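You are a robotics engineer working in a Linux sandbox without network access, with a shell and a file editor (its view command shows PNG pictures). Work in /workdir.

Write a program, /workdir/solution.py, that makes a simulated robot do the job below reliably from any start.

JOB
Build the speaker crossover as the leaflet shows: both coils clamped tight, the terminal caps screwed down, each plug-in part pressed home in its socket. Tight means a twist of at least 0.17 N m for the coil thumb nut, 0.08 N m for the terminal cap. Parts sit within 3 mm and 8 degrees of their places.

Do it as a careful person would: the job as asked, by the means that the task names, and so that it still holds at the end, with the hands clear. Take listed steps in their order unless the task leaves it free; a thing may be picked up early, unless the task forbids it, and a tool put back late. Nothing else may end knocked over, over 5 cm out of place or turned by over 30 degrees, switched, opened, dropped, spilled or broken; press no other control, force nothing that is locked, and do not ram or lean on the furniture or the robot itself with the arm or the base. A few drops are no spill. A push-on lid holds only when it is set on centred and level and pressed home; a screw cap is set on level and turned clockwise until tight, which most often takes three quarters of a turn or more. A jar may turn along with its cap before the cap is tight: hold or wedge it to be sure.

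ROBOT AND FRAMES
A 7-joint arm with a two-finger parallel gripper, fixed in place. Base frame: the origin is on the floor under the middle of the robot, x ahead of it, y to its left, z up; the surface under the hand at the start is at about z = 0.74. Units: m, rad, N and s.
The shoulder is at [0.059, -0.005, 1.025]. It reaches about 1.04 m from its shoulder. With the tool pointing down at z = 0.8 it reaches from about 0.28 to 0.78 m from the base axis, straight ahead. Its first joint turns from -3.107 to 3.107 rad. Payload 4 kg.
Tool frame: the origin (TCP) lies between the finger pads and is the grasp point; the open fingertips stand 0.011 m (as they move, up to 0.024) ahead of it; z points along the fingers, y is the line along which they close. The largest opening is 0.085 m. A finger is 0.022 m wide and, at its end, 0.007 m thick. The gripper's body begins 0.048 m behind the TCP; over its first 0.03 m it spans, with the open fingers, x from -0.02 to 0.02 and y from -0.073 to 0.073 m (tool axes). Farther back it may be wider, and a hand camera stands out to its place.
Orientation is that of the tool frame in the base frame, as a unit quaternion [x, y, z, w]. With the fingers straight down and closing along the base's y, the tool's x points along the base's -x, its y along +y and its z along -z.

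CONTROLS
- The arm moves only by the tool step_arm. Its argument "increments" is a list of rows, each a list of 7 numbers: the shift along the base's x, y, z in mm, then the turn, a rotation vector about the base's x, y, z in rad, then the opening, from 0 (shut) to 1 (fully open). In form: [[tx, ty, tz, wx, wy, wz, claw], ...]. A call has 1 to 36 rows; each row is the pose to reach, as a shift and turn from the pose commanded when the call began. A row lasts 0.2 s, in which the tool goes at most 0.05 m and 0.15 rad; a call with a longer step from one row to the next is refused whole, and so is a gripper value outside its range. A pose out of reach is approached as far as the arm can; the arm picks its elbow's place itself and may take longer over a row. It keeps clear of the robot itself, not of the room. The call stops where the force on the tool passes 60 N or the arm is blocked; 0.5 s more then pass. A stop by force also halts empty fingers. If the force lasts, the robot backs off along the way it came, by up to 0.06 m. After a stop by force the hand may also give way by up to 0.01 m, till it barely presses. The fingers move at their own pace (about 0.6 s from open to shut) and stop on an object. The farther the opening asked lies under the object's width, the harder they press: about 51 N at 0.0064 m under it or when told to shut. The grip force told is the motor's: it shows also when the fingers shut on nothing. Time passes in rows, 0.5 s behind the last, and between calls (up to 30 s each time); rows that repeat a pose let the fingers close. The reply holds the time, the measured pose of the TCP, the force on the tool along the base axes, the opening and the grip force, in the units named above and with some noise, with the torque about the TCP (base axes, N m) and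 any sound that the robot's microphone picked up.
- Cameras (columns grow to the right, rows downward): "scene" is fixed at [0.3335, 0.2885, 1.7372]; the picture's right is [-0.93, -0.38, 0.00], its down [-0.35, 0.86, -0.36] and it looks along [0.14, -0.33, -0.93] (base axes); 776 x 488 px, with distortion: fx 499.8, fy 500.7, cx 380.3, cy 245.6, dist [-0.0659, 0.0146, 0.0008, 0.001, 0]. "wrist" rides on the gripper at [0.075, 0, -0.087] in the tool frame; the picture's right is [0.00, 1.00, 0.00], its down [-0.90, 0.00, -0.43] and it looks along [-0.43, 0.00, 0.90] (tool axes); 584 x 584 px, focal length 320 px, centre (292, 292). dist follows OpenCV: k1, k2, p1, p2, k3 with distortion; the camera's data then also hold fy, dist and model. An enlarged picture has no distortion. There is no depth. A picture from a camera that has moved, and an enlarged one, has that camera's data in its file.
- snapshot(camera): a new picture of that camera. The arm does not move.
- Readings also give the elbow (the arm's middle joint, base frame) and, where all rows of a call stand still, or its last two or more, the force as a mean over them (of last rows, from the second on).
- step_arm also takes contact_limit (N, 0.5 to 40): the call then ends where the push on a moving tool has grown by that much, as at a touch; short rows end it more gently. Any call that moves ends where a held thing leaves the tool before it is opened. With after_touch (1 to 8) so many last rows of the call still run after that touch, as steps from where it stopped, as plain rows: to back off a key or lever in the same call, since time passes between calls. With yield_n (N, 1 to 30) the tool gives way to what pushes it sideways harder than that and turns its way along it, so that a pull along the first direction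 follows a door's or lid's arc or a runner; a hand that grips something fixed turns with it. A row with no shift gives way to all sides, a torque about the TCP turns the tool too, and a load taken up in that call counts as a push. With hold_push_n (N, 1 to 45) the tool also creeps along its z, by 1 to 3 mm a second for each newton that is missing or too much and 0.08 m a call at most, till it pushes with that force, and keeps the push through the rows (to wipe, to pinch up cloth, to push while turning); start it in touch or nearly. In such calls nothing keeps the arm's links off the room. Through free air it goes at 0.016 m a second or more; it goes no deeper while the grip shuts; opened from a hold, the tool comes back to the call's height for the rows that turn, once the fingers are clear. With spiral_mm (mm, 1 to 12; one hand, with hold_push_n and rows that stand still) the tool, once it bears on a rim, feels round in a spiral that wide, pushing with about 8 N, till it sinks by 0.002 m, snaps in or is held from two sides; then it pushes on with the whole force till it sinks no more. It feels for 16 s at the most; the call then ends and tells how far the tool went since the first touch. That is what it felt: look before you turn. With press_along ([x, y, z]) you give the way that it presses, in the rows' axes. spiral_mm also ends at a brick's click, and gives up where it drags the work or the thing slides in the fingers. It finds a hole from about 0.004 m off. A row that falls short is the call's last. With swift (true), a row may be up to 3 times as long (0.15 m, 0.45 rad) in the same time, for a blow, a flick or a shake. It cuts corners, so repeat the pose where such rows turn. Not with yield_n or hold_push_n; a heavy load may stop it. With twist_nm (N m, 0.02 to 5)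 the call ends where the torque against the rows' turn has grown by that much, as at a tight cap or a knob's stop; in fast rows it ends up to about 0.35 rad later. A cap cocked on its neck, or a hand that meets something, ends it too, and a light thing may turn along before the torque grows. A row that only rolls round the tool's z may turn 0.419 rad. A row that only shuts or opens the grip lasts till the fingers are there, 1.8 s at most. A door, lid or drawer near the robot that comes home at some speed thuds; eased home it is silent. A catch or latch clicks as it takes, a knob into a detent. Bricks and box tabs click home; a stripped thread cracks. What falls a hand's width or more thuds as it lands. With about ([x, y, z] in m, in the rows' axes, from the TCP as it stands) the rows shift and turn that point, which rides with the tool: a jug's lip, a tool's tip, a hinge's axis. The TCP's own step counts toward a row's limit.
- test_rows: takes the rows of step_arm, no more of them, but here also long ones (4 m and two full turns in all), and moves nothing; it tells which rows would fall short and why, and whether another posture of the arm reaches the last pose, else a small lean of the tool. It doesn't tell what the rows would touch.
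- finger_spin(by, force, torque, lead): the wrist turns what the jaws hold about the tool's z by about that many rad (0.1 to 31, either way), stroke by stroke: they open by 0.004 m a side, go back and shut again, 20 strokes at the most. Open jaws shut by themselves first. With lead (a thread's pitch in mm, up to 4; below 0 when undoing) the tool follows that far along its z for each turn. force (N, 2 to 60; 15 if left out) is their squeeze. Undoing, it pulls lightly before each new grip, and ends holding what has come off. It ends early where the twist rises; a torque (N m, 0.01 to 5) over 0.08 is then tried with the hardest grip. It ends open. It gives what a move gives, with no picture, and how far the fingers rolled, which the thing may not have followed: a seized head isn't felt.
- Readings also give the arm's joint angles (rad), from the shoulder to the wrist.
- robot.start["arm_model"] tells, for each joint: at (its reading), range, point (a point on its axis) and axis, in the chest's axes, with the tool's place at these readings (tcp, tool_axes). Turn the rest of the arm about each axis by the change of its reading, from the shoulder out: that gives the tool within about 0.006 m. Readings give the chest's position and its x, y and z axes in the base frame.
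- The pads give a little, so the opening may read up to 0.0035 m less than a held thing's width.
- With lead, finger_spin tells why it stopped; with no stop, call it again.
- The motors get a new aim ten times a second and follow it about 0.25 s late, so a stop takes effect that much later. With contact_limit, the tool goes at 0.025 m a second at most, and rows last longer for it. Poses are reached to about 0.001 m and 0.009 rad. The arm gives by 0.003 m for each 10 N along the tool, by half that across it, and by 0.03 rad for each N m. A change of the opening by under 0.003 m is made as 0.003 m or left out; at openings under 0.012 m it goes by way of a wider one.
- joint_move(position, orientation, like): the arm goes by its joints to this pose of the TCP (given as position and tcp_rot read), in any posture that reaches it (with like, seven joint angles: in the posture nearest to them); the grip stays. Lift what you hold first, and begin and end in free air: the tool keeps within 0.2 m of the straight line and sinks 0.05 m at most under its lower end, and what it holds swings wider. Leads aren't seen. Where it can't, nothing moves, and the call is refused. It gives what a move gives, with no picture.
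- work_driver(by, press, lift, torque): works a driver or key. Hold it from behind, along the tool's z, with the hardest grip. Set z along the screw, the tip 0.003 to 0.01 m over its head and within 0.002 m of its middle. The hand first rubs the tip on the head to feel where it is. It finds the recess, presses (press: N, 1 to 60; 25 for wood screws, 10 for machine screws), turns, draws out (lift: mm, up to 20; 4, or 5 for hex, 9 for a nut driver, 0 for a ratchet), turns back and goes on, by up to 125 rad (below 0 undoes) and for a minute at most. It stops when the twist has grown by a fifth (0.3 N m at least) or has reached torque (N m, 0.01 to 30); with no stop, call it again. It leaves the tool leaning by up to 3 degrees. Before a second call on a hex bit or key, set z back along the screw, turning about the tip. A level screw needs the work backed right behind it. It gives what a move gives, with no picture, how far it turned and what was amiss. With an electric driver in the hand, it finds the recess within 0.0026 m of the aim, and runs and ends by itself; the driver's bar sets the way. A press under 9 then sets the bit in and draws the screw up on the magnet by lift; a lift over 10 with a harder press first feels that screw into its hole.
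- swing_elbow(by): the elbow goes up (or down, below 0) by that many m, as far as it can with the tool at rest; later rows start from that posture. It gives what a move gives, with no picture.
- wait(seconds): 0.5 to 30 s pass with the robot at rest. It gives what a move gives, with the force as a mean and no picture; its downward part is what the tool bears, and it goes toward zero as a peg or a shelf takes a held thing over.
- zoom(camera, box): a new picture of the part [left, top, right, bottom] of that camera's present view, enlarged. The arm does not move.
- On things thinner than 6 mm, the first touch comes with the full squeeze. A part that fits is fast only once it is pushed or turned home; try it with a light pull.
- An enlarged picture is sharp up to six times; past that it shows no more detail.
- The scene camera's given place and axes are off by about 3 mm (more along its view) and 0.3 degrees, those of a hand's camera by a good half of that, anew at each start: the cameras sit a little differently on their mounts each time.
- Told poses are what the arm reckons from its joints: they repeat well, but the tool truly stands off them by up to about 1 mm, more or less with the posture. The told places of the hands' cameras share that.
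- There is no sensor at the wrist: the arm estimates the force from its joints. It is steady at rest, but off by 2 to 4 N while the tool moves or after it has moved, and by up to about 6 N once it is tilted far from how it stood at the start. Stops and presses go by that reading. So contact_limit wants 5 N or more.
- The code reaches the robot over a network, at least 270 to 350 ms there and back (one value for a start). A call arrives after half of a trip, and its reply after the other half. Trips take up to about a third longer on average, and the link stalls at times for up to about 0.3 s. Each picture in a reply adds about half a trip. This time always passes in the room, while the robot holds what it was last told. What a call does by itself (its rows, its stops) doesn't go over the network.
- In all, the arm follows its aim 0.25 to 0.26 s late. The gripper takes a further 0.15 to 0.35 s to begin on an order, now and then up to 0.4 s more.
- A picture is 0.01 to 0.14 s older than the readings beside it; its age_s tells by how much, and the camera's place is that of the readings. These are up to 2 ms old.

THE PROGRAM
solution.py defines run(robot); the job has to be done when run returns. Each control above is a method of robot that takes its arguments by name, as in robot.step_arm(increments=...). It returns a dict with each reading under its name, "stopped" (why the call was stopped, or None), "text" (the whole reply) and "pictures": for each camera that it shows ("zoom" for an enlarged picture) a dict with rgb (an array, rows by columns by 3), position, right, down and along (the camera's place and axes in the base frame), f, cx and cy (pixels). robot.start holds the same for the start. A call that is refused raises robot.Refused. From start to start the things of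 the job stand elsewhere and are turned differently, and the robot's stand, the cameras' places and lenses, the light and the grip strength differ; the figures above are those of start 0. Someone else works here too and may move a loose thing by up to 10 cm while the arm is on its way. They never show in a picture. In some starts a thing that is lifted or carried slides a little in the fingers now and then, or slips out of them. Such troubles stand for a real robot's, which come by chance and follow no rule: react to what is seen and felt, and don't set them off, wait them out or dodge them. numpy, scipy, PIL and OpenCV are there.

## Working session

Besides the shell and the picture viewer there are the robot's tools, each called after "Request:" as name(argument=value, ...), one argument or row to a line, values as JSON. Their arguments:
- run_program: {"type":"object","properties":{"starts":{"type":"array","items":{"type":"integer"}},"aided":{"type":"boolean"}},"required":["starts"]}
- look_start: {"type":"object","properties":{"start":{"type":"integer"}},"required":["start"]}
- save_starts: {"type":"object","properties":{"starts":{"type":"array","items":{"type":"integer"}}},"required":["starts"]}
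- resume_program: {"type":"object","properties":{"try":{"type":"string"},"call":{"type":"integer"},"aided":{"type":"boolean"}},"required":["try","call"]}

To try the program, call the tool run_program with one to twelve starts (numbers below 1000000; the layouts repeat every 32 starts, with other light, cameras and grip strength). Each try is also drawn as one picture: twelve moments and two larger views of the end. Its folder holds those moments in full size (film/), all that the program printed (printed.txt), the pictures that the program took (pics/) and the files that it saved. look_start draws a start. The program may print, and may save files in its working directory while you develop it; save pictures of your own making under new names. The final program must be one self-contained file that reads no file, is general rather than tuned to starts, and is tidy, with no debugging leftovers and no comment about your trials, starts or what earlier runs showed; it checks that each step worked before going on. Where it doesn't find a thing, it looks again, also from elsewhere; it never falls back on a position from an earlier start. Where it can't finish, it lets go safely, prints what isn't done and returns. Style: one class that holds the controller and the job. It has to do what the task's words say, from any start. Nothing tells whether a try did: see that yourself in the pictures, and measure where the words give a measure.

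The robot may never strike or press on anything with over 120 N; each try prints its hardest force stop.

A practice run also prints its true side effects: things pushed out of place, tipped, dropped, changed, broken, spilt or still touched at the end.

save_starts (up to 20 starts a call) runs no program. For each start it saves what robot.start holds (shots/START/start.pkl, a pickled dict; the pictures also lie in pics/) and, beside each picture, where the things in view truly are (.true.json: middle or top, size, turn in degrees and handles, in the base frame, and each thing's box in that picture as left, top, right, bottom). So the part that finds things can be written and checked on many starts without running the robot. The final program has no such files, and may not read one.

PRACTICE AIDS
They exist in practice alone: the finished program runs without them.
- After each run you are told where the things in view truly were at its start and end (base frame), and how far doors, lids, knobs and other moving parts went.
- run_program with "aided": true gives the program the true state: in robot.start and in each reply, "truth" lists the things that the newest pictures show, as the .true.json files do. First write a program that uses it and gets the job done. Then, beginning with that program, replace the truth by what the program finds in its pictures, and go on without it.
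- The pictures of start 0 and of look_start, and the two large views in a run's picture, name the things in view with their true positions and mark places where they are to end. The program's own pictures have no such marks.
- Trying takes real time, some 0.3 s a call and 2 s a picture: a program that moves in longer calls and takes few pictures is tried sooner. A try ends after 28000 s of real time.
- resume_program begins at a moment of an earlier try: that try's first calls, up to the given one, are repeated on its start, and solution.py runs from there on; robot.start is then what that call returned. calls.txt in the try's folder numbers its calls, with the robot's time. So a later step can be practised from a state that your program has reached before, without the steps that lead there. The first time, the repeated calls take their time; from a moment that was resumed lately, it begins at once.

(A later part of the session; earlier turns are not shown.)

```bash
cd /workdir && wc -l src/*.py && cat src/a_base.py
```

```text
  232 src/a_base.py
  278 src/b_vision.py
   75 src/c_plan.py
  212 src/d_arm.py
  797 total
"""Builds the speaker crossover: coils, clamp discs, thumb nuts, terminal caps and plug-in parts.

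Lengths are in mm. Places are in the job frame: its origin lies on the table under the middle of the
circuit board, x runs to the right along the board, y towards the leaflet and z up. Poses are 4 x 4 matrices.
"""
from collections import namedtuple
from functools import cache
from types import SimpleNamespace

import cv2
import numpy as np
from scipy.optimize import least_squares
from scipy.spatial.transform import Rotation

# ---------------------------------------------------------------- the kit

TABLE_HEIGHT = 740.0
MAT_TOP, FOAM_TOP, BOARD_TOP, SOCKET_TOP, BORE_LEVEL = 9.0, 19.0, 21.0, 30.0, 28.8
MAT = (-350, 350, -225, 115)
BORDER = (-372, 372, -247, 137)
BOARD = (-125, 125, -82, 82)
FOAMS = [(160, 330, y - 18, y + 18) for y in (15, -65, -145)]
PIN_LENGTH = 8.0

# Ranges of (red, blue, brightness) tones against the grey mat, and how softly each range ends.
COLOURS = {
    'red': [((0.5, -0.3, -3), (3, 0.15, 3), (0.1, 0.08, 1))],
    'orange': [((0.38, -3, -3), (1.0, -0.28, 3), (0.06, 0.08, 1))],
    'yellow': [((0.05, -3, -3), (0.42, -0.62, 3), (0.06, 0.1, 1)), ((-0.12, -3, 0.1), (0.25, -0.24, 3), (0.05, 0.06, 0.1))],
    'green': [((-3, -3, -3), (-0.48, -0.42, 3), (0.08, 0.08, 1))],
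    'blue': [((-0.6, 0.25, -3), (0.0, 3, 3), (0.1, 0.1, 1))],
    'white': [((-0.08, -0.2, 0.05), (0.16, 0.06, 3), (0.05, 0.05, 0.25))],
    'grey': [((0.015, -0.14, -0.6), (0.16, 0.05, 0.2), (0.03, 0.04, 0.15))],
    'black': [((-0.04, -0.14, -3), (0.17, 0.08, -0.45), (0.05, 0.05, 0.3))],
    'coil': [((-0.02, -0.2, -3), (0.4, 0.08, -0.5), (0.05, 0.05, 0.3)), ((0.36, -3, -3), (3, -0.2, 3), (0.06, 0.08, 1))],
}

# kind: coil, disc, nut, cap or plug. size: of the body, as it stands in its place. place: of its foot's middle.
Spec = namedtuple('Spec', 'name kind colour size round pitch place')
KIT = [
    Spec('large coil', 'coil', 'coil', (52, 52, 26), True, 0, (-80, 32, BOARD_TOP)),
    Spec('small coil', 'coil', 'coil', (38, 38, 22), True, 0, (-8, 32, BOARD_TOP)),
    Spec("large coil's disc", 'disc', 'white', (30, 30, 8), True, 0, (-80, 32, BOARD_TOP + 26)),
    Spec("small coil's disc", 'disc', 'white', (30, 30, 8), True, 0, (-8, 32, BOARD_TOP + 22)),
    Spec("large coil's thumb nut", 'nut', 'yellow', (22, 22, 12), True, 0, (-80, 32, BOARD_TOP + 34)),
    Spec("small coil's thumb nut", 'nut', 'yellow', (22, 22, 12), True, 0, (-8, 32, BOARD_TOP + 30)),
    Spec('red terminal cap', 'cap', 'red', (18, 18, 18), True, 0, (52, 42, 30)),
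    Spec('black terminal cap', 'cap', 'black', (18, 18, 18), True, 0, (98, 42, 30)),
    Spec('white resistor', 'plug', 'white', (26, 11, 24), False, 15, (48, -16, SOCKET_TOP)),
    Spec('grey resistor', 'plug', 'grey', (26, 11, 24), False, 15, (48, -54, SOCKET_TOP)),
    Spec('relay', 'plug', 'orange', (28, 13, 25), False, 20, (92, -16, SOCKET_TOP)),
    Spec('fuse', 'plug', 'red', (29, 9, 22), False, 16, (92, -54, SOCKET_TOP)),
    Spec('film capacitor', 'plug', 'yellow', (31, 15, 25), False, 22, (2, -40, SOCKET_TOP)),
    Spec('midrange capacitor', 'plug', 'green', (18, 18, 30), True, 7.5, (-44, -40, SOCKET_TOP)),
    Spec('bass capacitor', 'plug', 'blue', (25, 25, 40), True, 10, (-88, -40, SOCKET_TOP)),
]
BORES = np.array([(spec.place[0] + side * spec.pitch / 2, spec.place[1], BORE_LEVEL)
                  for spec in KIT if spec.pitch for side in (-1, 1)])

View = namedtuple('View', 'rgb matrix eye')


# ---------------------------------------------------------------- geometry

def pose(position=(0, 0, 0), rotvec=(0, 0, 0)):
    matrix = np.eye(4)
    matrix[:3, :3] = Rotation.from_rotvec(rotvec).as_matrix()
    matrix[:3, 3] = position
    return matrix


def shift(x=0.0, y=0.0, z=0.0):
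    return pose((x, y, z))


def turn(axis, degrees):
    return pose(rotvec=np.radians(degrees) * np.eye(3)['xyz'.index(axis)])


def carry(matrix, points):
    """The points, given in a pose's own frame, in the frame around it."""
    return np.asarray(points, float) @ matrix[:3, :3].T + matrix[:3, 3]


def placed(matrix, position):
    """The same orientation at another position."""
    matrix = matrix.copy()
    matrix[:3, 3] = position
    return matrix


def rotvec_of(matrix):
    return Rotation.from_matrix(matrix[:3, :3]).as_rotvec()


def wrap(degrees, period=360):
    return (degrees + period / 2) % period - period / 2


def bearing(vector):
    return np.degrees(np.arctan2(vector[1], vector[0]))


def inside(rectangle, x, y, margin=0.0):
    left, right, front, back = rectangle
    return (x > left - margin) & (x < right + margin) & (y > front - margin) & (y < back + margin)


inv = np.linalg.inv
DOWN = turn('y', 180)


def lean_and_yaw(tool):
    """Splits a tool pose into its lean from straight down (a level rotation vector) and its yaw."""
    axis = np.cross((0, 0, -1), tool[:3, 2])
    sine = np.linalg.norm(axis)
    lean = axis * np.arctan2(sine, -tool[2, 2]) / max(sine, 1e-9)
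    return lean, bearing((pose(rotvec=-lean) @ tool @ DOWN)[:3, 0])


def tool_pose(position, yaw, lean=(0, 0, 0)):
    return pose(position, lean) @ turn('z', yaw) @ DOWN


# ---------------------------------------------------------------- pictures

def camera_pose(picture):
    camera = np.eye(4)
    camera[:3, :3] = np.transpose([picture['right'], picture['down'], picture['along']])
    camera[:3, 3] = np.asarray(picture['position']) * 1000
    return camera


def make_view(picture, camera):
    lens = np.array([[picture['f'], 0, picture['cx'] - 0.5],
                     [0, picture.get('fy', picture['f']), picture['cy'] - 0.5], [0, 0, 1]])
    rgb = np.ascontiguousarray(picture['rgb'])
    if 'dist' in picture:
        rgb = cv2.undistort(rgb, lens, np.asarray(picture['dist'], float))
    return View(rgb, lens @ inv(camera)[:3], camera[:3, 3])


def project(view, points):
    rays = np.asarray(points, float) @ view.matrix[:, :3].T + view.matrix[:, 3]
    return rays[..., :2] / np.maximum(rays[..., 2:], 1.0)


def unproject(view, pixels, level):
    pixels = np.asarray(pixels, float)
    rays = np.concatenate([pixels, np.ones_like(pixels[..., :1])], -1) @ inv(view.matrix[:, :3]).T
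    return view.eye + rays * (level - view.eye[2]) / np.minimum(rays[..., 2:], -1e-6)


def sample(image, pixels):
    """The image at these pixels (an array of rows by columns by 2); 0 outside."""
    return cv2.remap(image, pixels.astype(np.float32), None, cv2.INTER_LINEAR)


def top_view(view, xs, ys, level):
    x, y = np.meshgrid(xs, ys)
    return sample(view.rgb, project(view, np.stack([x, y, np.full_like(x, level)], -1))).astype(np.float32)


def blur(image, sigma):
    return cv2.GaussianBlur(image, (0, 0), sigma)


def ramp(value, low, high):
    return np.clip((value - low) / (high - low), 0, 1)


def tones(rgb):
    """Red and blue against green, and the brightness, all as logarithms."""
    red, green, blue = np.moveaxis(np.log(np.asarray(rgb, np.float32) + 8), -1, 0)
    return np.stack([red - green, blue - green, (red + green + blue) / 3], -1)


def find_mat(views):
    """The job frame, roughly, from views in the base frame: by the green board and border and the pink foam."""
    step = 5.0
    xs, ys = np.arange(-300, 1400, step), np.arange(-950, 950, step)
    green = pink = 0
    for view in views:
        red, blue, _ = np.moveaxis(tones(top_view(view, xs, ys, TABLE_HEIGHT + 14)), -1, 0)
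        green = np.maximum(green, ramp(-red, 0.15, 0.3) * ramp(-blue, -0.02, 0.1))
        pink = np.maximum(pink, ramp(red, 0.1, 0.2) * ramp(blue, -0.22, -0.1))
    seen = np.dstack([green, pink]).astype(np.float32)
    grid = np.arange(-450, 451, step)

    def match(yaw):
        x, y, _ = np.moveaxis(carry(turn('z', -yaw), np.dstack([*np.meshgrid(grid, grid), 0 * np.outer(grid, grid)])), -1, 0)
        board, mat = inside(BOARD, x, y, -7), inside(MAT, x, y)
        foam = sum(inside(strip, x, y) for strip in FOAMS)
        wanted = np.dstack([board + 0.5 * (inside(BORDER, x, y) & ~mat), 2.0 * foam])
        template = wanted - 0.5 * (mat[..., None] & (wanted == 0))
        _, best, _, (column, row) = cv2.minMaxLoc(cv2.matchTemplate(seen, template.astype(np.float32), cv2.TM_CCORR))
        middle = len(grid) // 2
        return best / wanted.sum(), yaw, (xs[column + middle], ys[row + middle], TABLE_HEIGHT)

    yaw = max(map(match, range(-180, 180, 6)))[1]
    score, yaw, position = max(map(match, yaw + np.arange(-4, 4.1, 0.5)))
    return score, shift(*position) @ turn('z', yaw)


def find_bores(view, reach):
    """The sockets' bores in this view, as (index, pixel); their pattern is sought up to `reach` from its place."""
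    step = 0.25
    xs, ys = np.arange(-135, 135, step), np.arange(-90, 20, step)
    light = blur(top_view(view, xs, ys, BORE_LEVEL).mean(2), 1.0)
    ring = cv2.circle(np.zeros((29, 29), np.uint8), (14, 14), 14, 1)
    around = cv2.erode(blur(light, 1.5), ring)
    dark = (around - blur(light, 2.0)) / (around + 8)
    spots = []
    for row, column in np.argwhere((dark == cv2.dilate(dark, np.ones((15, 15)))) & (dark > 0.3)):
        weight = np.maximum((around[row, column] + light[row, column]) / 2 - light[row - 7:row + 8, column - 7:column + 8], 0)
        if weight.shape == (15, 15):
            offset = np.array([weight.sum(0), weight.sum(1)]) @ np.arange(-7, 8) / weight.sum()
            spots.append((xs[column] + step * offset[0], ys[row] + step * offset[1], BORE_LEVEL))
    if len(spots) < 4:
        return []
    spots = np.array(spots)
    best_gaps, best_score = None, 0
    for yaw in np.arange(-0.2, 0.21, 0.04) * reach:
        offsets = spots[None] - carry(turn('z', yaw), BORES)[:, None]
        for offset in offsets[np.linalg.norm(offsets, axis=-1) < reach]:
            gaps = np.linalg.norm(offsets - offset, axis=-1)
            score = np.maximum(1 - (gaps.min(1) / 3) ** 2, 0).sum()
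            if score > best_score:
                best_gaps, best_score = gaps, score
    if best_score < 4:
        return []
    return [(index, project(view, spots[gaps.argmin()])) for index, gaps in enumerate(best_gaps) if gaps.min() < 3]
```

```bash
cd /workdir && cat src/b_vision.py
```

```text
# ---------------------------------------------------------------- fitting parts to pictures
# A part's own frame lies in the middle of its body, z up as it is to stand, its pins along x.

Outline = namedtuple('Outline', 'points tangents normals sides radii weights pins marks')


def ground(x, y):
    """The height of what a loose part can lie on."""
    level = np.where(inside(BOARD, x, y), BOARD_TOP, np.where(inside(MAT, x, y), MAT_TOP, 0))
    return np.where(sum(inside(strip, x, y) for strip in FOAMS), FOAM_TOP, level)


@cache
def outline(spec):
    """Samples along a part's edges. An edge's normal is the sum of its two faces' normals; a cylinder's flanks
    are its axis, set off by the radius to one side as the camera sees it."""
    half, rows, up = np.array(spec.size) / 2, [], np.array([0, 0, 1.0])

    def line(start, end, count, normal, side, radius, weight=1.0, pin=False):
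        way = np.subtract(end, start)
        length = np.linalg.norm(way)
        for share in (np.arange(count) + 0.5) / count:
            rows.append((start + way * share, way / length, normal, side, radius, weight * length / count, pin, pin))

    def circle(radius, z, count, outward, upward, rounding=0.0, weight=1.0):
        for angle in np.arange(count) * 2 * np.pi / count:
            radial = np.array([np.cos(angle), np.sin(angle), 0])
            rows.append(((radius - rounding) * radial + (z - upward * rounding) * up, np.cross(up, radial),
                         outward * radial + upward * up, 0, rounding, weight * 2 * np.pi * radius / count,
                         False, not outward * upward))

    if spec.round:
        radius = half[0] - {'coil': 0.6, 'nut': 0.3, 'cap': 0.2}.get(spec.kind, 0.1)
        rounding = 1.2 if spec.kind == 'plug' else 0.7
        circle(radius, half[2] - (2 if spec.kind == 'coil' else 0), 24, 1, 1, rounding)
        circle(half[0] if spec.kind == 'coil' else radius, -half[2], 24, 1, -1, rounding)
        for side in (-1, 1):
            line(-(half[2] - 1) * up, (half[2] - 1) * up, int(half[2] / 2) + 1, 0 * up, side, radius)
        for end in {'plug': (), 'cap': (-1,)}.get(spec.kind, (-1, 1)):
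            circle(3.4, end * half[2], 10, 0, 0.99 * end, weight=2.5)
        if spec.kind == 'coil':
            circle(half[0] - 2, half[2], 16, 0, 0.99)
            circle(radius, 2 - half[2], 24, 0.99, 0)
    else:
        for along, first, second in (np.roll(np.eye(3), step, 0) for step in range(3)):
            for normal in (first + second, first - second, second - first, -first - second):
                middle, reach = normal * (half - 1), along * (half - 1)
                line(middle - reach, middle + reach, int(reach.sum() / 2.5) + 1, normal, 0, 1)
    for x in (-spec.pitch / 2, spec.pitch / 2) if spec.pitch else ():
        for side in (-1, 1):
            line(np.array([x, 0, -half[2] - 0.5]), (x, 0, -half[2] - PIN_LENGTH + 1.5), 4, 0 * up, side, 0.75, 1.5, True)
    return Outline(*(np.array(column, np.float32) for column in zip(*rows)))


def likeness(tone, colour):
    """How well each pixel has this colour, from 0 to 1."""
    return np.max([np.clip(np.minimum(tone - low, high - tone) / soft * 0.5 + 0.5, 0, 1).prod(-1)
                   for low, high, soft in np.array(COLOURS[colour], np.float32)], 0)


def edges(tone, sigma):
    """Sharp edges as (cos, sin) of twice their normal's angle, of length 1 where they stand out clearly."""
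    smooth = blur(tone * np.float32([0.5, 0.5, 1]), sigma)
    across, down = cv2.Sobel(smooth, -1, 1, 0), cv2.Sobel(smooth, -1, 0, 1)
    field = np.dstack([(across ** 2 - down ** 2).sum(2), 2 * (across * down).sum(2)])
    power = np.linalg.norm(field, axis=2) + 1e-12
    slope = np.sqrt(power)
    around, noise = blur(slope, 2.5 * sigma), np.median(slope)
    return field * (np.maximum(slope - around, 0) / (around + 3 * noise) / power)[..., None]


def evidence(view, spec, middle, white, hidden=None):
    """The view cut down to the part's surroundings, with maps of edges and of colour steps at three scales."""
    here, beside = project(view, [middle, middle + np.cross(view.matrix[2, :3], view.matrix[1, :3])
                                  / np.linalg.norm(np.cross(view.matrix[2, :3], view.matrix[1, :3]))])
    scale, reach = np.linalg.norm(beside - here), 0.6 * max(spec.size) + 26
    zoom = min(4.0 / scale, 1.0)
    size = int(2 * reach * scale * zoom)
    warp = np.array([[zoom, 0, size / 2 - zoom * here[0]], [0, zoom, size / 2 - zoom * here[1]], [0, 0, 1]])
    per_mm = scale * zoom
    rgb = cv2.warpAffine(blur(view.rgb.astype(np.float32), 0.4 / zoom), warp[:2], (size, size), borderMode=cv2.BORDER_REPLICATE)
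    tone = tones(rgb) - white
    edge, colour = edges(tone, 0.8), likeness(blur(tone, 0.8), spec.colour)
    if hidden is not None:
        shown = 1 - cv2.warpAffine(hidden, warp[:2], (size, size))[..., None]
    else:
        shown = 1
    maps = []
    for millimetres in (2.0, 0.7, 0.4 if spec.kind in ('nut', 'cap') else 0.25):
        sigma = max(millimetres * per_mm, 0.7)
        soft = blur(colour, sigma + 0.1 * per_mm)
        step = np.dstack([cv2.Sobel(soft, -1, 1, 0), cv2.Sobel(soft, -1, 0, 1)]) * (sigma + 0.1 * per_mm) * 0.31
        spread = blur(edge * shown, sigma) * np.hypot(sigma, 0.8) * 1.3
        spread /= np.maximum(np.linalg.norm(spread, axis=2, keepdims=True), 1)
        maps.append(np.dstack([spread, step * shown]).astype(np.float32))
    return View(maps, warp @ view.matrix, view.eye)


def agreement(spec, poses, views, scale):
    """For each pose, how well the part's edges and colour agree with the views: about 1 for a clear match."""
    model = outline(spec)
    rotations, total = poses[:, :3, :3].astype(np.float32), 0
    body = 1 - model.pins
    for view in views:
        eye = np.einsum('nji,nj->ni', rotations, view.eye - poses[:, :3, 3]).astype(np.float32)
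        rays = model.points.T - eye[:, :, None]
        (tx, ty, tz), (rx, ry, rz) = model.tangents.T, rays.transpose(1, 0, 2)
        across = np.stack([ty * rz - tz * ry, tz * rx - tx * rz, tx * ry - ty * rx], 1)
        span = np.sqrt((across ** 2).sum(1))
        across /= span[:, None] + 1e-6
        side = np.clip(model.sides + (across * model.normals.T).sum(1), -1, 1)
        lens = (view.matrix[:, :3] @ rotations).astype(np.float32)
        pixels = lens @ (rays + across * (side * model.radii)[:, None])
        pixels = (pixels[:, :2] / pixels[:, 2:]).transpose(0, 2, 1)
        nx, ny = (inv(view.matrix[:, :3]).T[:2].astype(np.float32) @ rotations @ across).transpose(1, 0, 2)
        length = np.hypot(nx, ny) + 1e-12
        nx, ny = nx / length, ny / length
        seen = sample(view.rgb[scale], np.ascontiguousarray(pixels))
        edge = seen[..., 0] * (nx * nx - ny * ny) + seen[..., 1] * 2 * nx * ny
        step = -side * (seen[..., 2] * nx + seen[..., 3] * ny)
        weights = model.weights * span / np.linalg.norm(eye, axis=1, keepdims=True)
        rim = (np.abs(side) >= 1) * body
        inner = (1 - rim) * body * np.clip(-(rays * model.normals.T).sum(1) / 40, 0, 1)
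        if spec.pitch:
            share = np.clip((model.points[:, 2] + spec.size[2] / 2) / np.minimum(rz, -1e-3), 0, 1)
            x, y = model.points[:, 0] - share * rx, -share * ry
            if spec.round:
                covered = np.hypot(x, y) < spec.size[0] / 2
            else:
                covered = (np.abs(x) < spec.size[0] / 2) & (np.abs(y) < spec.size[1] / 2)
            inner += 2 * model.pins * ((eye[:, 2:] < -spec.size[2] / 2) | ~covered)
        total += (weights * (rim * (edge + step) + 0.5 * inner * (edge - 0.15 * model.marks))).sum(1) / (weights * rim).sum(1) / 2
    return total / len(views)


@cache
def hull(spec):
    """Points on a part's body, and its pins' tips."""
    model = outline(spec)
    body = (model.points + model.normals * model.radii[:, None] * 0.8)[model.pins == 0]
    if spec.round:
        body = np.vstack([body] + [body[:24] * (1, 1, share) for share in (-0.5, 0, 0.5)])
    foot = -spec.size[2] / 2 - (PIN_LENGTH if spec.pitch else 0)
    return body, np.array([(-spec.pitch / 2, 0, foot), (spec.pitch / 2, 0, foot)])


def floating(spec, poses):
    """For each pose, how far the part hangs over the ground; pins may stick in it."""
    gaps = []
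    for points in hull(spec):
        x, y, z = (poses[:, :3, :3] @ points.T + poses[:, :3, 3:]).transpose(1, 0, 2)
        gaps.append((z - ground(x, y)).min(1))
    return np.minimum(gaps[0], np.maximum(gaps[1], 0))


def jiggled(poses, axes, spread, random):
    """The poses, each shifted and turned about its middle by chance; `spread` is in mm and degrees along `axes`."""
    steps = random.normal(size=(len(poses), 6)) * spread * random.uniform(0.2, 1.3, (len(poses), 1))
    steps *= random.random(steps.shape) < 0.6
    poses = poses.copy()
    poses[:, :3, 3] += steps[:, :3] @ axes.T
    poses[:, :3, :3] = Rotation.from_rotvec(np.radians(steps[:, 3:]) @ axes.T).as_matrix() @ poses[:, :3, :3]
    return poses


def spins(axis, degrees):
    poses = np.tile(np.eye(4), (len(degrees), 1, 1))
    poses[:, :3, :3] = Rotation.from_euler(axis, np.reshape(degrees, (-1, 1)), degrees=True).as_matrix()
    return poses


def climb(spec, poses, views, penalty, axes=np.eye(3), freedom=np.ones(6), flips=True):
    """The best pose near any of these, with its score: many climbers on coarse maps, ever fewer on finer ones."""
    random = np.random.default_rng(0)
    spread = np.array([1, 1, 1, 4, 4, 4]) * freedom
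    for scale, keep, rounds, stride in ((0, 120, 3, 3.0), (0, 40, 3, 1.8), (1, 20, 4, 1.2), (1, 6, 4, 0.7),
                                        (2, 2, 4, 0.4), (2, 1, 4, 0.2)):
        def rate(some):
            return agreement(spec, some, views, scale) - penalty(some)

        scores = rate(poses)
        order = np.argsort(-scores)[:keep]
        poses, scores = poses[order], scores[order]
        brood = min(600 // len(poses), 120)
        for _ in range(rounds):
            young = jiggled(np.repeat(poses, brood, 0), axes, spread * stride, random)
            count = len(young)
            if spec.round and spec.pitch:
                young = young @ spins('z', random.normal(size=count) * 40 * stride * (random.random(count) < 0.4))
            if flips and scale == 1:
                quarters = random.integers(4, size=count) * (random.random(count) < 0.3)
                young = young @ spins('y', quarters * (180 if spec.round else 90))
            rated = rate(young).reshape(-1, brood)
            best = young.reshape(-1, brood, 4, 4)[np.arange(len(poses)), rated.argmax(1)]
            better = rated.max(1) > scores
            poses[better], scores[better] = best[better], rated.max(1)[better]
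    return scores[0], poses[0]


def fit_loose(spec, middle, views, white):
    """The score and pose of a part that lies, stands or leans somewhere near this point."""
    random, count = np.random.default_rng(0), 3000
    usual, rare = (90, [0, 180]) if spec.kind == 'plug' else (0, [90, 90, 180])
    resting = np.where(random.random(count) < 0.7, usual, random.choice(rare, count))
    poses = spins('z', random.uniform(0, 360, count)) @ spins('x', resting)
    poses = poses @ spins('z', random.uniform(0, 360, count) * (spec.round | (random.random(count) < 0.1)))
    poses = jiggled(poses, np.eye(3), np.outer(random.random(count) < 0.4, (0, 0, 0, 30, 30, 0)), random)
    poses[:, :2, 3] = middle[:2] + random.normal(size=(count, 2)) * 4
    poses[:, 2, 3] = -50
    poses[:, 2, 3] -= floating(spec, poses) - random.uniform(0, 10, count) * (random.random(count) < 0.15)
    maps = [evidence(view, spec, middle, white) for view in views]
    return climb(spec, poses, maps, lambda some: 0.15 * ramp(np.abs(floating(spec, some)), 1, 12))


# ---------------------------------------------------------------- searching the table

def spot_parts(view, specs, white):
    """For each spec, the places in this view where a closed outline of its size holds its colour: (score, x, y)."""
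    corners = unproject(view, [(0, 0), (0, 584), (584, 0), (584, 584)], 16)[:, :2]
    low, high = np.maximum(corners.min(0), (-470, -275)), np.minimum(corners.max(0), (470, 330))
    xs, ys = np.arange(low[0], high[0]), np.arange(low[1], high[1])
    if min(len(xs), len(ys)) < 30:
        return [[] for _ in specs]
    rgb = top_view(view._replace(rgb=blur(view.rgb, 0.7)), xs, ys, 16)
    valid = cv2.erode((rgb.sum(2) > 0).astype(np.float32), np.ones((7, 7)))
    tone = tones(rgb) - white
    edge = edges(tone, 0.8) * valid[..., None]
    angles = np.arange(16) * np.pi / 8
    facing = [ramp(blur(edge @ np.float32([np.cos(2 * angle), np.sin(2 * angle)]), 0.8), 0, 0.15) for angle in angles[:8]]
    facing = [np.pad(cv2.dilate(strength, np.ones((2, 2))), 45) for strength in facing] * 2
    tone, valid = blur(tone, 0.8)[::2, ::2], valid[::2, ::2]

    def outlined(angle, strength, radius):
        row, column = 45 + round(radius * np.sin(angle)), 45 + round(radius * np.cos(angle))
        return strength[row:row + len(ys):2, column:column + len(xs):2]

    def mean_between(image, inner, outer):
        radii = np.hypot(*np.mgrid[-48:49:2, -48:49:2])
        kernel = ((radii >= inner) & (radii <= outer)).astype(np.float32)
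        return cv2.filter2D(image, -1, kernel / kernel.sum())

    found = []
    for spec in specs:
        inner, outer = min(spec.size[0], max(spec.size[1:])) / 2, np.linalg.norm(spec.size) / 2
        closed = np.mean([np.max([outlined(angle, strength, radius) for radius in np.arange(inner - 3, outer + 1, 2)], 0)
                          for angle, strength in zip(angles, facing)], 0)
        colour = likeness(tone, spec.colour) * valid
        within, beyond = mean_between(colour, 0, inner - 1), mean_between(colour, inner + 5, outer + 6)
        score = blur(closed ** 2 * (0.15 + within) * (1 - 0.7 * beyond), 0.8)
        peaks = np.argwhere((score == cv2.dilate(score, np.ones((11, 11)))) & (score > 0.15))
        found.append([(score[row, column], xs[2 * column], ys[2 * row]) for row, column in peaks])
    return found


def find_leaflet(views, white):
    """The pose of the middle of the leaflet's front edge, by where the white paper meets the table."""
    xs, ys = np.arange(-480.0, 480, 2), np.arange(60.0, 400, 2)
    paper, count = 0, 0
    for view in views:
        rgb = top_view(view, xs, ys, 0)
        valid = rgb.sum(2) > 0
        red, blue, light = np.moveaxis(tones(rgb) - white, -1, 0)
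        paper, count = paper + valid * (red - blue < 0.35) * ramp(light, -0.35, -0.1) * (red > -0.1), count + valid
    paper = np.where(count > 0, paper / np.maximum(count, 1), 0.3).astype(np.float32)
    paper[inside(BORDER, *np.meshgrid(xs, ys))] = 0
    template = np.zeros((17, 231), np.float32)
    template[:8, 10:-10], template[8:], template[8:, 10:-10] = -1, -1, 1
    options = []
    for yaw in np.arange(-25, 25.1, 1):
        warp = cv2.getRotationMatrix2D((len(xs) / 2, len(ys) / 3), yaw, 1)
        response = cv2.filter2D(cv2.warpAffine(paper, warp, paper.shape[::-1]), -1, template, borderType=cv2.BORDER_CONSTANT)
        _, best, _, pixel = cv2.minMaxLoc(response)
        column, row = cv2.invertAffineTransform(warp) @ (*pixel, 1)
        options.append((best / (9 * 211), xs[0] + 2 * column, ys[0] + 2 * row - 1, yaw))
    score, x, y, yaw = max(options)
    return score, shift(x, y) @ turn('z', yaw)
```

```bash
cd /workdir && cat src/c_plan.py src/d_arm.py dev_collect.py devdata.py
```

```text
# ---------------------------------------------------------------- room for the hand

Solid = namedtuple('Solid', 'pose half rounding')


def block(rectangle, top):
    left, right, front, back = rectangle
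    return Solid(shift((left + right) / 2, (front + back) / 2, top - 100), ((right - left) / 2, (back - front) / 2, 100), 0)


def pillar(x, y, radius, top):
    return Solid(shift(x, y, top - 100), (radius, radius, 100), radius)


def distance(solid, points):
    """How far the points lie outside the solid; below 0 inside it."""
    local = np.abs(carry(inv(solid.pose), points)) - solid.half
    x, y, z = local[..., 0] + solid.rounding, local[..., 1] + solid.rounding, local[..., 2]
    side = np.hypot(np.maximum(x, 0), np.maximum(y, 0)) + np.minimum(np.maximum(x, y), 0) - solid.rounding
    return np.hypot(np.maximum(side, 0), np.maximum(z, 0)) + np.minimum(np.maximum(side, z), 0)


def finger_tip(width):
    """How far the fingertips stand ahead of the TCP at this opening."""
    return np.sqrt(57.1 ** 2 - (width / 2 - 4.9) ** 2) - 32.5


def hand_points(width):
    """Balls (x, y, z, radius) in the tool frame that outline the hand; the bulky pieces have a margin."""
    tip, pad = finger_tip(width), width / 2
    half = [(x, pad + y, tip, 0) for x in (-11, -5.5, 0, 5.5, 11) for y in (0, 7)]
    half += [(x, pad + y, tip - z, 0) for x in (-11, 11) for y in (0, 7) for z in (6, 13, 22, 36)]
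    half += [(x, pad + 13, tip - z, 0) for x in (-7.5, 0, 7.5) for z in (6, 14, 24)]
    half += [(x, pad + y, tip - z, 2) for x in (-10, 10) for y, z in ((17, 36), (27, 42), (35, 48))]
    half += [(x, y, -48, 2) for x in (-20, 20) for y in (0, 25, 50, min(pad + 40, 73))]
    half += [(87, 13, -83, 3), (101, 13, -108, 3), (65, 13, -92, 3), (-53, 14, -82, 2), (-53, 14, -122, 2),
             (-36, 14, -82, 2), (85, 48, -145, 4), (85, 48, -170, 4), (85, 0, -158, 8), (35, 48, -158, 8)]
    axis = [(0, 0, -z, radius) for z, radius in ((115, 42), (150, 50), (200, 52), (255, 55), (310, 62))]
    return np.array(half + [(x, -y, z, radius) for x, y, z, radius in half] + axis, float)


def clearance(tools, width, solids):
    """For each tool pose, the least gap between the hand and the solids."""
    tools, balls = np.asarray(tools), hand_points(width)
    points = np.einsum('nij,pj->npi', tools[:, :3, :3], balls[:, :3]) + tools[:, None, :3, 3]
    return np.min([(distance(solid, points) - balls[:, 3]).min(1) for solid in solids], 0)


def arm_strain(tool, shoulder):
    """How awkward a pose is for the arm with its elbow up: 0 is easy, over 1 is out of reach."""
    upper_arm, forearm, hand = 420.8, 314.3, 309.5
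    span = tool[:3, 3] - hand * tool[:3, 2] - shoulder
    length = np.linalg.norm(span)
    stretch = max((length - 660) / 58, (300 - length) / 50, 0)
    if stretch > 1:
        return stretch
    ahead = span / length
    up = np.array([0, 0, 1]) - ahead * ahead[2]
    along = (upper_arm ** 2 - forearm ** 2 + length ** 2) / (2 * length)
    elbow = ahead * along + up / np.linalg.norm(up) * np.sqrt(upper_arm ** 2 - along ** 2)
    bend = np.degrees(np.arccos(np.clip((span - elbow) @ tool[:3, 2] / forearm, -1, 1)))
    return max(stretch, (bend - 98) / 15)


def between(start, goal, stride, extra_turn=0):
    """Poses in small steps up to the goal; the yaw goes the short way round, plus the extra turn."""
    (lean, yaw), (last_lean, last_yaw) = lean_and_yaw(start), lean_and_yaw(goal)
    swing, way = wrap(last_yaw - yaw) + extra_turn, goal[:3, 3] - start[:3, 3]
    angle = np.hypot(np.radians(swing), np.linalg.norm(last_lean - lean))
    angle += 0.3 * min(abs(np.radians(swing)), np.linalg.norm(last_lean - lean))
    count = int(max(np.linalg.norm(way) / stride, angle / 0.14)) + 1
    return [tool_pose(start[:3, 3] + way * share, yaw + swing * share, lean + (last_lean - lean) * share)
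            for share in np.arange(1, count + 1) / count]


class Trouble(Exception):
    """A step did not work out."""


class Crossover:
    """The controller and the job."""

    def __init__(self, robot):
        self.robot = robot
        self.reading = robot.start
        self.width = 85.0
        self.frame = np.eye(4)
        self.mount = inv(self.hand) @ camera_pose(robot.start['pictures']['wrist'])
        self.mount_error = np.eye(4)
        self.fixed = [block((-900, 900, -900, 900), 0), block(MAT, MAT_TOP), block(BOARD, BOARD_TOP)]
        self.leaflet = Solid(shift(0, 160, 0) @ turn('x', -15) @ shift(0, 50, 135), (280, 50, 135), 0)

    # ------------------------------------------------------------ moving

    @property
    def hand(self):
        """The measured pose of the tool."""
        rotvec = Rotation.from_quat(self.reading['tcp_rot']).as_rotvec()
        return inv(self.frame) @ pose(np.array(self.reading['position']) * 1000, rotvec)

    @property
    def shoulder(self):
        return carry(inv(self.frame), (60, 0, 1025))

    def solids(self, without=None):
        return self.fixed + [self.leaflet]

    def rows(self, start, path):
        """The rows that lead from the start through the poses of the path."""
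        axes, rows, last = self.frame[:3, :3], [], np.zeros(3)
        for tool in path:
            rotvec = rotvec_of(tool @ inv(start))
            other_way = rotvec * (1 - 2 * np.pi / max(np.linalg.norm(rotvec), 1e-9))
            last = min(rotvec, other_way, key=lambda option: np.linalg.norm(option - last))
            rows.append([*map(float, axes @ (tool - start)[:3, 3]), *map(float, axes @ last), self.width / 85])
        return rows

    def follow(self, path, **options):
        """Runs a path of small steps; tells why it was stopped, if it was."""
        start = self.hand
        while path:
            rows = self.rows(start, path[:36])
            count = next((index for index, row in enumerate(rows) if np.linalg.norm(row[3:6]) > 3), len(rows))
            self.reading = self.robot.step_arm(increments=rows[:count], **options)
            if self.reading['stopped']:
                return self.reading['stopped']
            start, path = path[count - 1], path[count:]
        return None

    def move(self, goal, stride=40, **options):
        return self.follow(between(self.hand, goal, stride), **options)

    def in_reach(self, path):
        picks = np.unique(np.linspace(0, len(path) - 1, 36).round().astype(int))
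        rows = self.rows(self.hand, path)
        try:
            return 'would fall short' not in self.robot.test_rows(increments=[rows[index] for index in picks])
        except self.robot.Refused:
            return False

    def wrist_roll(self, tool):
        """The last joint's angle in this pose, roughly, in degrees; its stops lie near 180 either way."""
        return wrap(lean_and_yaw(tool)[1] - bearing(tool[:3, 3] - 309.5 * tool[:3, 2] - self.shoulder) - 180)

    def routes(self, goal, level):
        """Paths to the goal by way of a safe level, the likeliest first."""
        start = self.hand
        joints = np.degrees(self.reading['joint angles'])
        roll = joints[6] - joints[4] * np.cos(np.radians(joints[5]))
        roll += wrap(self.wrist_roll(start) - roll)
        rolled = roll + wrap(lean_and_yaw(goal)[1] - lean_and_yaw(start)[1])
        rolled += wrap(self.wrist_roll(goal) - rolled)
        extra_turns = sorted((0, -360, 360), key=lambda extra: abs(rolled + extra) + 0.07 * abs(extra))[:2]
        first, last = (placed(tool, (*tool[:2, 3], max(tool[2, 3], level))) for tool in (start, goal))
        middle = np.array([*(self.shoulder[:2] + (0, 480)), level + 40])
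        for extra in extra_turns:
            yield between(start, first, 40) + between(first, last, 45, extra) + between(last, goal, 40)
            before, after = (tool_pose(middle, lean_and_yaw(tool)[1]) for tool in (start, goal))
            yield (between(start, first, 40) + between(first, before, 45) + between(before, after, 45, extra)
                   + between(after, last, 45) + between(last, goal, 40))

    def travel(self, goal, level=105, then=()):
        """Goes to a pose in free air, on a route from whose end the poses `then` are in reach too."""
        onward = [step for before, after in zip([goal, *then], then) for step in between(before, after, 40)]
        for fresh_posture in (False, True):
            if fresh_posture:
                self.unwind(goal)
            for path in self.routes(goal, level):
                gaps = clearance([self.hand] + path, self.width, [self.leaflet])
                if gaps.min() > min(gaps[0], gaps[-1], 12) - 2 and self.in_reach(path + onward):
                    if self.follow(path):
                        raise Trouble('the arm was stopped on its way')
                    return
        raise Trouble('no route for the arm')

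    def unwind(self, goal):
        """Takes the plain posture, high over the table, with the wrist rolled for this goal."""
        self.move(shift(z=max(170 - self.hand[2, 3], 0)) @ self.hand)
        roll = np.clip(self.wrist_roll(goal), -140, 140)
        tool = self.frame @ tool_pose((*(self.shoulder[:2] + (0, 450)), 220), roll + 270)
        like = [np.radians(bearing(self.frame[:3, 1])), 0.3, 0, 1.6, 0, 1.25, np.radians(roll)]
        try:
            self.reading = self.robot.joint_move(position=(tool[:3, 3] / 1000).tolist(), like=[*map(float, like)],
                                                 orientation=Rotation.from_matrix(tool[:3, :3]).as_quat().tolist())
        except self.robot.Refused as refusal:
            raise Trouble('the arm cannot change its posture') from refusal

    def effort(self, tool):
        """A cost for choosing between poses: awkwardness, lean, and the turn that it takes to get there."""
        roll = self.wrist_roll(tool)
        return (arm_strain(tool, self.shoulder) + np.linalg.norm(lean_and_yaw(tool)[0])
                + abs(roll - self.wrist_roll(self.hand)) / 200 + 0.5 * ramp(abs(roll), 150, 180))

    # ------------------------------------------------------------ looking

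    def view_of(self, picture):
        return make_view(picture, inv(self.frame) @ camera_pose(picture) @ self.mount_error)

    def crop(self, tool, point, radius):
        """The square of the hand camera's picture that holds a ball round the point, or None if it is behind."""
        lens = self.robot.start['pictures']['wrist']
        x, y, depth = carry(inv(tool @ self.mount), point)
        if depth < 30:
            return None
        column, row = lens['cx'] + lens['f'] * x / depth, lens['cy'] + lens['f'] * y / depth
        half = max(lens['f'] * radius * np.linalg.norm((x, y, depth)) / depth ** 2, 48)
        return np.array([column - half, row - half, column + half, row + half])

    def take_picture(self, point, radius):
        box = np.clip(self.crop(self.hand, point, radius), 0, 584).round().astype(int)
        return self.robot.zoom(camera='wrist', box=box.tolist())['pictures']['zoom']

    def look(self, point, radius, offset, rolls=None):
        """A picture of the ball round the point, taken from about that offset, with no finger in the way."""
        point = np.asarray(point, float)
        outward = np.append((point - self.shoulder)[:2], 0)
        outward /= np.linalg.norm(outward)
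        yaws = [bearing(outward) + 180 + roll for roll in rolls or range(-165, 166, 30)]
        yaws += [] if rolls else [lean_and_yaw(self.hand)[1]]
        options = []
        for back in (0, -40, 40, 80, 120, 170, 220):
            for lean in np.radians([0, 12, 24, 36, -12]):
                for yaw in yaws:
                    tool = tool_pose((0, 0, 0), yaw, lean * np.cross(outward, (0, 0, 1)))
                    tool[:3, 3] = point + offset - back * outward - carry(tool, self.mount[:3, 3])
                    box = self.crop(tool, point, radius)
                    if box is not None and arm_strain(tool, self.shoulder) < 0.9:
                        cut = max(-box[:2].min(), box[2] - 584, box[3] - 345, 0)
                        options.append((self.effort(tool) + abs(back) / 50 + cut / 15, tool))
        options = [tool for _, tool in sorted(options, key=lambda option: option[0])[:60]]
        if options:
            for tool, gap in zip(options, clearance(options, 85, self.solids())):
                if gap > 12:
                    self.width = 85.0
                    self.travel(tool, level=90)
                    return self.take_picture(point, radius)
        raise Trouble('no place to look from')

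    def locate_board(self):
        """Finds the job frame with both cameras, moving the arm aside if it hides too much."""
        pictures, home = list(self.robot.start['pictures'].values()), self.hand
        for angle in (40, -40, 0, None):
            score, frame = find_mat([make_view(picture, camera_pose(picture)) for picture in pictures])
            if score > 0.4:
                self.frame = frame
                return
            if angle is not None:
                self.move(turn('z', angle - bearing(home[:3, 3])) @ home)
                pictures += [self.robot.snapshot(camera=name)['pictures'][name] for name in ('scene', 'wrist')]
        raise Trouble('the board was not found')

    def calibrate(self):
        """Fits the board's pose and the hand camera's true mount to the sockets' bores, seen from several sides."""
        rough, seen = self.frame, []

        def apply(values):
            self.frame = rough @ pose(values[:3], (0, 0, values[3] / 100))
            self.mount_error = pose(values[4:7], values[7:] / 300)

        def residuals(values):
            apply(values)
            errors = [values / (30, 30, 0.7, 5, 2, 2, 2, 1.2, 1.2, 1.2) * 0.4]
            for picture, indices, pixels in seen:
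                view = self.view_of(picture)
                scale = np.linalg.norm(BORES[indices] - view.eye, axis=1, keepdims=True) / picture['f']
                errors.append(((project(view, BORES[indices]) - pixels) * scale).ravel())
            return np.concatenate(errors)

        values = np.zeros(10)
        rolls = [-150, -60, 30, 120, 150, -20, -110, 75]
        sign = -1 if self.wrist_roll(self.hand) > 0 else 1
        for count, roll in enumerate(rolls):
            middle = np.array([0 if count == 0 else 45 * (-1) ** count, -38, BORE_LEVEL])
            height = 230 if count == 0 else 160
            picture = self.look(middle, 0.47 * height, (0, 0, height), rolls=[sign * roll])
            bores = find_bores(self.view_of(picture), 12 if len(seen) else 30)
            if bores:
                seen.append((picture, [index for index, _ in bores], np.array([pixel for _, pixel in bores])))
                fit = least_squares(residuals, values, loss='soft_l1', f_scale=0.3)
                values = fit.x
                apply(values)
                print('cal', count, len(bores), values.round(2), np.median(np.abs(fit.fun[10:])).round(2), np.abs(fit.fun[10:]).max().round(2))  #DEV
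                if len(seen) >= 4 and np.median(np.abs(fit.fun[10:])) < 0.4:
                    return
        raise Trouble('the sockets were not found')


def run(robot):
    import pickle, time
    np.set_printoptions(suppress=True, linewidth=200)
    job = Crossover(robot)
    things = {}
    zoom = robot.zoom
    def note(r):
        for t in r.get('truth', []):
            things[t['name'] + str(t['centre'])] = t
    def z(**k):
        r = zoom(**k); note(r); return r
    job.robot = SimpleNamespace(start=robot.start, Refused=robot.Refused, zoom=z, **{n: getattr(robot, n) for n in ('step_arm', 'test_rows', 'joint_move', 'snapshot')})
    note(robot.start)
    job.locate_board()
    job.calibrate()
    def pack(p):
        p = dict(p); p['rgb'] = cv2.imencode('.png', p['rgb'])[1]; return p
    out = dict(frame=job.frame, err=job.mount_error, survey=[], close=[])
    sign = 1
    for y in (-180, -20, 140):
        for x in (-300, -100, 100, 300)[::sign]:
            try: out['survey'].append(pack(job.look((x, y, 10), 140, (0, -20, 310))))
            except Trouble as e: print('survey', x, y, e)
        sign = -sign
    parts = [t for t in things.values() if 'size' in t and max(t['size']) < 0.06 and max(t['size']) > 0.015 and any(n in t['name'] for n in ('coil', 'cap', 'resistor', 'relay', 'fuse'))]
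    P = lambda t: carry(inv(job.frame), np.array(t['centre']) * 1000)
    done = []
    while parts:
        t = min(parts, key=lambda t: np.linalg.norm((P(t) - job.hand[:3, 3])[:2])); parts.remove(t)
        if any(np.linalg.norm(P(t) - d) < 6 for d in done): continue
        done.append(P(t))
        pics = []
        for side in (-1, 1):
            try: pics.append(pack(job.look(P(t) + np.random.uniform(-3, 3, 3), max(t['size']) * 600 + 18, (side * 60, -15, 165))))
            except Trouble as e: print('close', t['name'], P(t).round(), e)
        out['close'].append((t, pics))
    out['things'] = things
    print(len(done), 'parts', job.reading['time'], np.round(job.reading['joint angles'], 2))
    pickle.dump(out, open('data.pkl', 'wb'))
import sys,glob,pickle,time,re
import numpy as np,cv2
def lib(*files):
    g={}
    exec(compile(''.join(open(f'/workdir/src/{f}.py').read() for f in files),'lib','exec'),g)
    return g
globals().update({k:v for k,v in lib(*[f for f in ('a_base','b_vision','c_plan') if glob.glob(f'/workdir/src/{f}.py')]).items() if not k.startswith('__')})
np.set_printoptions(precision=1,suppress=True,linewidth=200)
FILES={int(re.search(r'start(\d+)',f).group(1)):f for f in sorted(glob.glob('/workdir/runs/01[56]*/data.pkl'))}
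def load(s):
    d=pickle.load(open(FILES[s],'rb'))
    def V(p):
        p=dict(p);p['rgb']=cv2.imdecode(p['rgb'],1);return make_view(p,inv(d['frame'])@camera_pose(p)@d['err'])
    d['survey']=[V(p) for p in d['survey']]
    d['close']=[(dict(t,P=carry(inv(d['frame']),np.array(t['centre'])*1000)),[V(p) for p in ps]) for t,ps in d['close']]
    return d
def save(ims,cols,f='/workdir/pics/a.png'):
    ims=list(ims);ims+=[0*ims[0]]*(-len(ims)%cols)
    cv2.imwrite(f,np.clip(np.vstack([np.hstack(ims[i:i+cols]) for i in range(0,len(ims),cols)]),0,255).astype('u1')[...,::-1])
def mosaic(views,xs,ys,z):
    x,y=np.meshgrid(xs,ys);best=np.full(x.shape,1e9);out=np.zeros((*x.shape,3),'f4')
    for v in views:
        im=top_view(v,xs,ys,z);d=np.hypot(x-v.eye[0],y-v.eye[1])+1e9*(cv2.erode(im.sum(2),np.ones((3,3)))==0)
        m=d<best;out[m]=im[m];best[m]=d[m]
    return out
def white_of(d):
    return np.median(tones(mosaic(d['survey'],np.arange(-340,-130,4.),np.arange(-215,100,4.),9)).reshape(-1,3),0)
def spec_of(t,v,W):
    n=t['name'];P=t['P'].copy();P[2]=t['foot_top_z'][1]*1000-742
    g=np.linspace(-3,3,5);c=np.median(tones(sample(v.rgb,project(v,P+np.dstack([*np.meshgrid(g,g),np.zeros((5,5))])))).reshape(-1,3),0)-W
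    k={'large copper coil':0,'small copper coil':1,'coil clamp disc':2,'coil thumb nut':4,'terminal cap':6 if c[0]>.3 else 7,'cement resistor':8 if c[2]>.1 else 9,'speaker relay':10,'speaker fuse':11,'film capacitor':12,'midrange capacitor':13,'bass capacitor':14}[n]
    return KIT[k]
def overlay(v,spec,T,size=174,txt=''):
    m=outline(spec);eye=carry(inv(T),v.eye);r=m.points-eye;a=np.cross(m.tangents,r);a/=np.linalg.norm(a,axis=1,keepdims=True)
    side=np.clip(m.sides+(a*m.normals).sum(1),-1,1);q=project(v,carry(T,m.points+a*(side*m.radii)[:,None]))
    c=project(v,T[:3,3]);sc=np.linalg.norm(v.matrix[0,:3]-v.matrix[2,:3]*(v.matrix[0,:3]@v.matrix[2,:3]))/np.linalg.norm(eye);z=size/((max(spec.size)*1.2+18)*sc)
    M=np.array([[z,0,size/2-z*c[0]],[0,z,size/2-z*c[1]]]);im=cv2.warpAffine(v.rgb,M,(size,size)).copy()
    for p,s,n,rr,pin in zip(q@M[:,:2].T+M[:,2],side,m.normals,r,m.pins):
        if abs(s)>=1 or n@rr<0: cv2.circle(im,tuple((p*8).astype(int)),6 if size<300 else 10,(0,255,255) if pin else (255,0,255) if abs(s)>=1 else (255,255,0),-1,cv2.LINE_AA,3)
    cv2.putText(im,txt,(2,11),0,.38,(255,255,255),1,cv2.LINE_AA);return im
def errors(t,spec,T):
    c=carry(T,(0,0,-4 if spec.pitch else 0));tilt=np.degrees(np.arccos(T[2,2]))
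    if spec.kind in('disc','nut') and tilt>90: tilt=180-tilt
    return c-t['P'],tilt-t['tilt']
```

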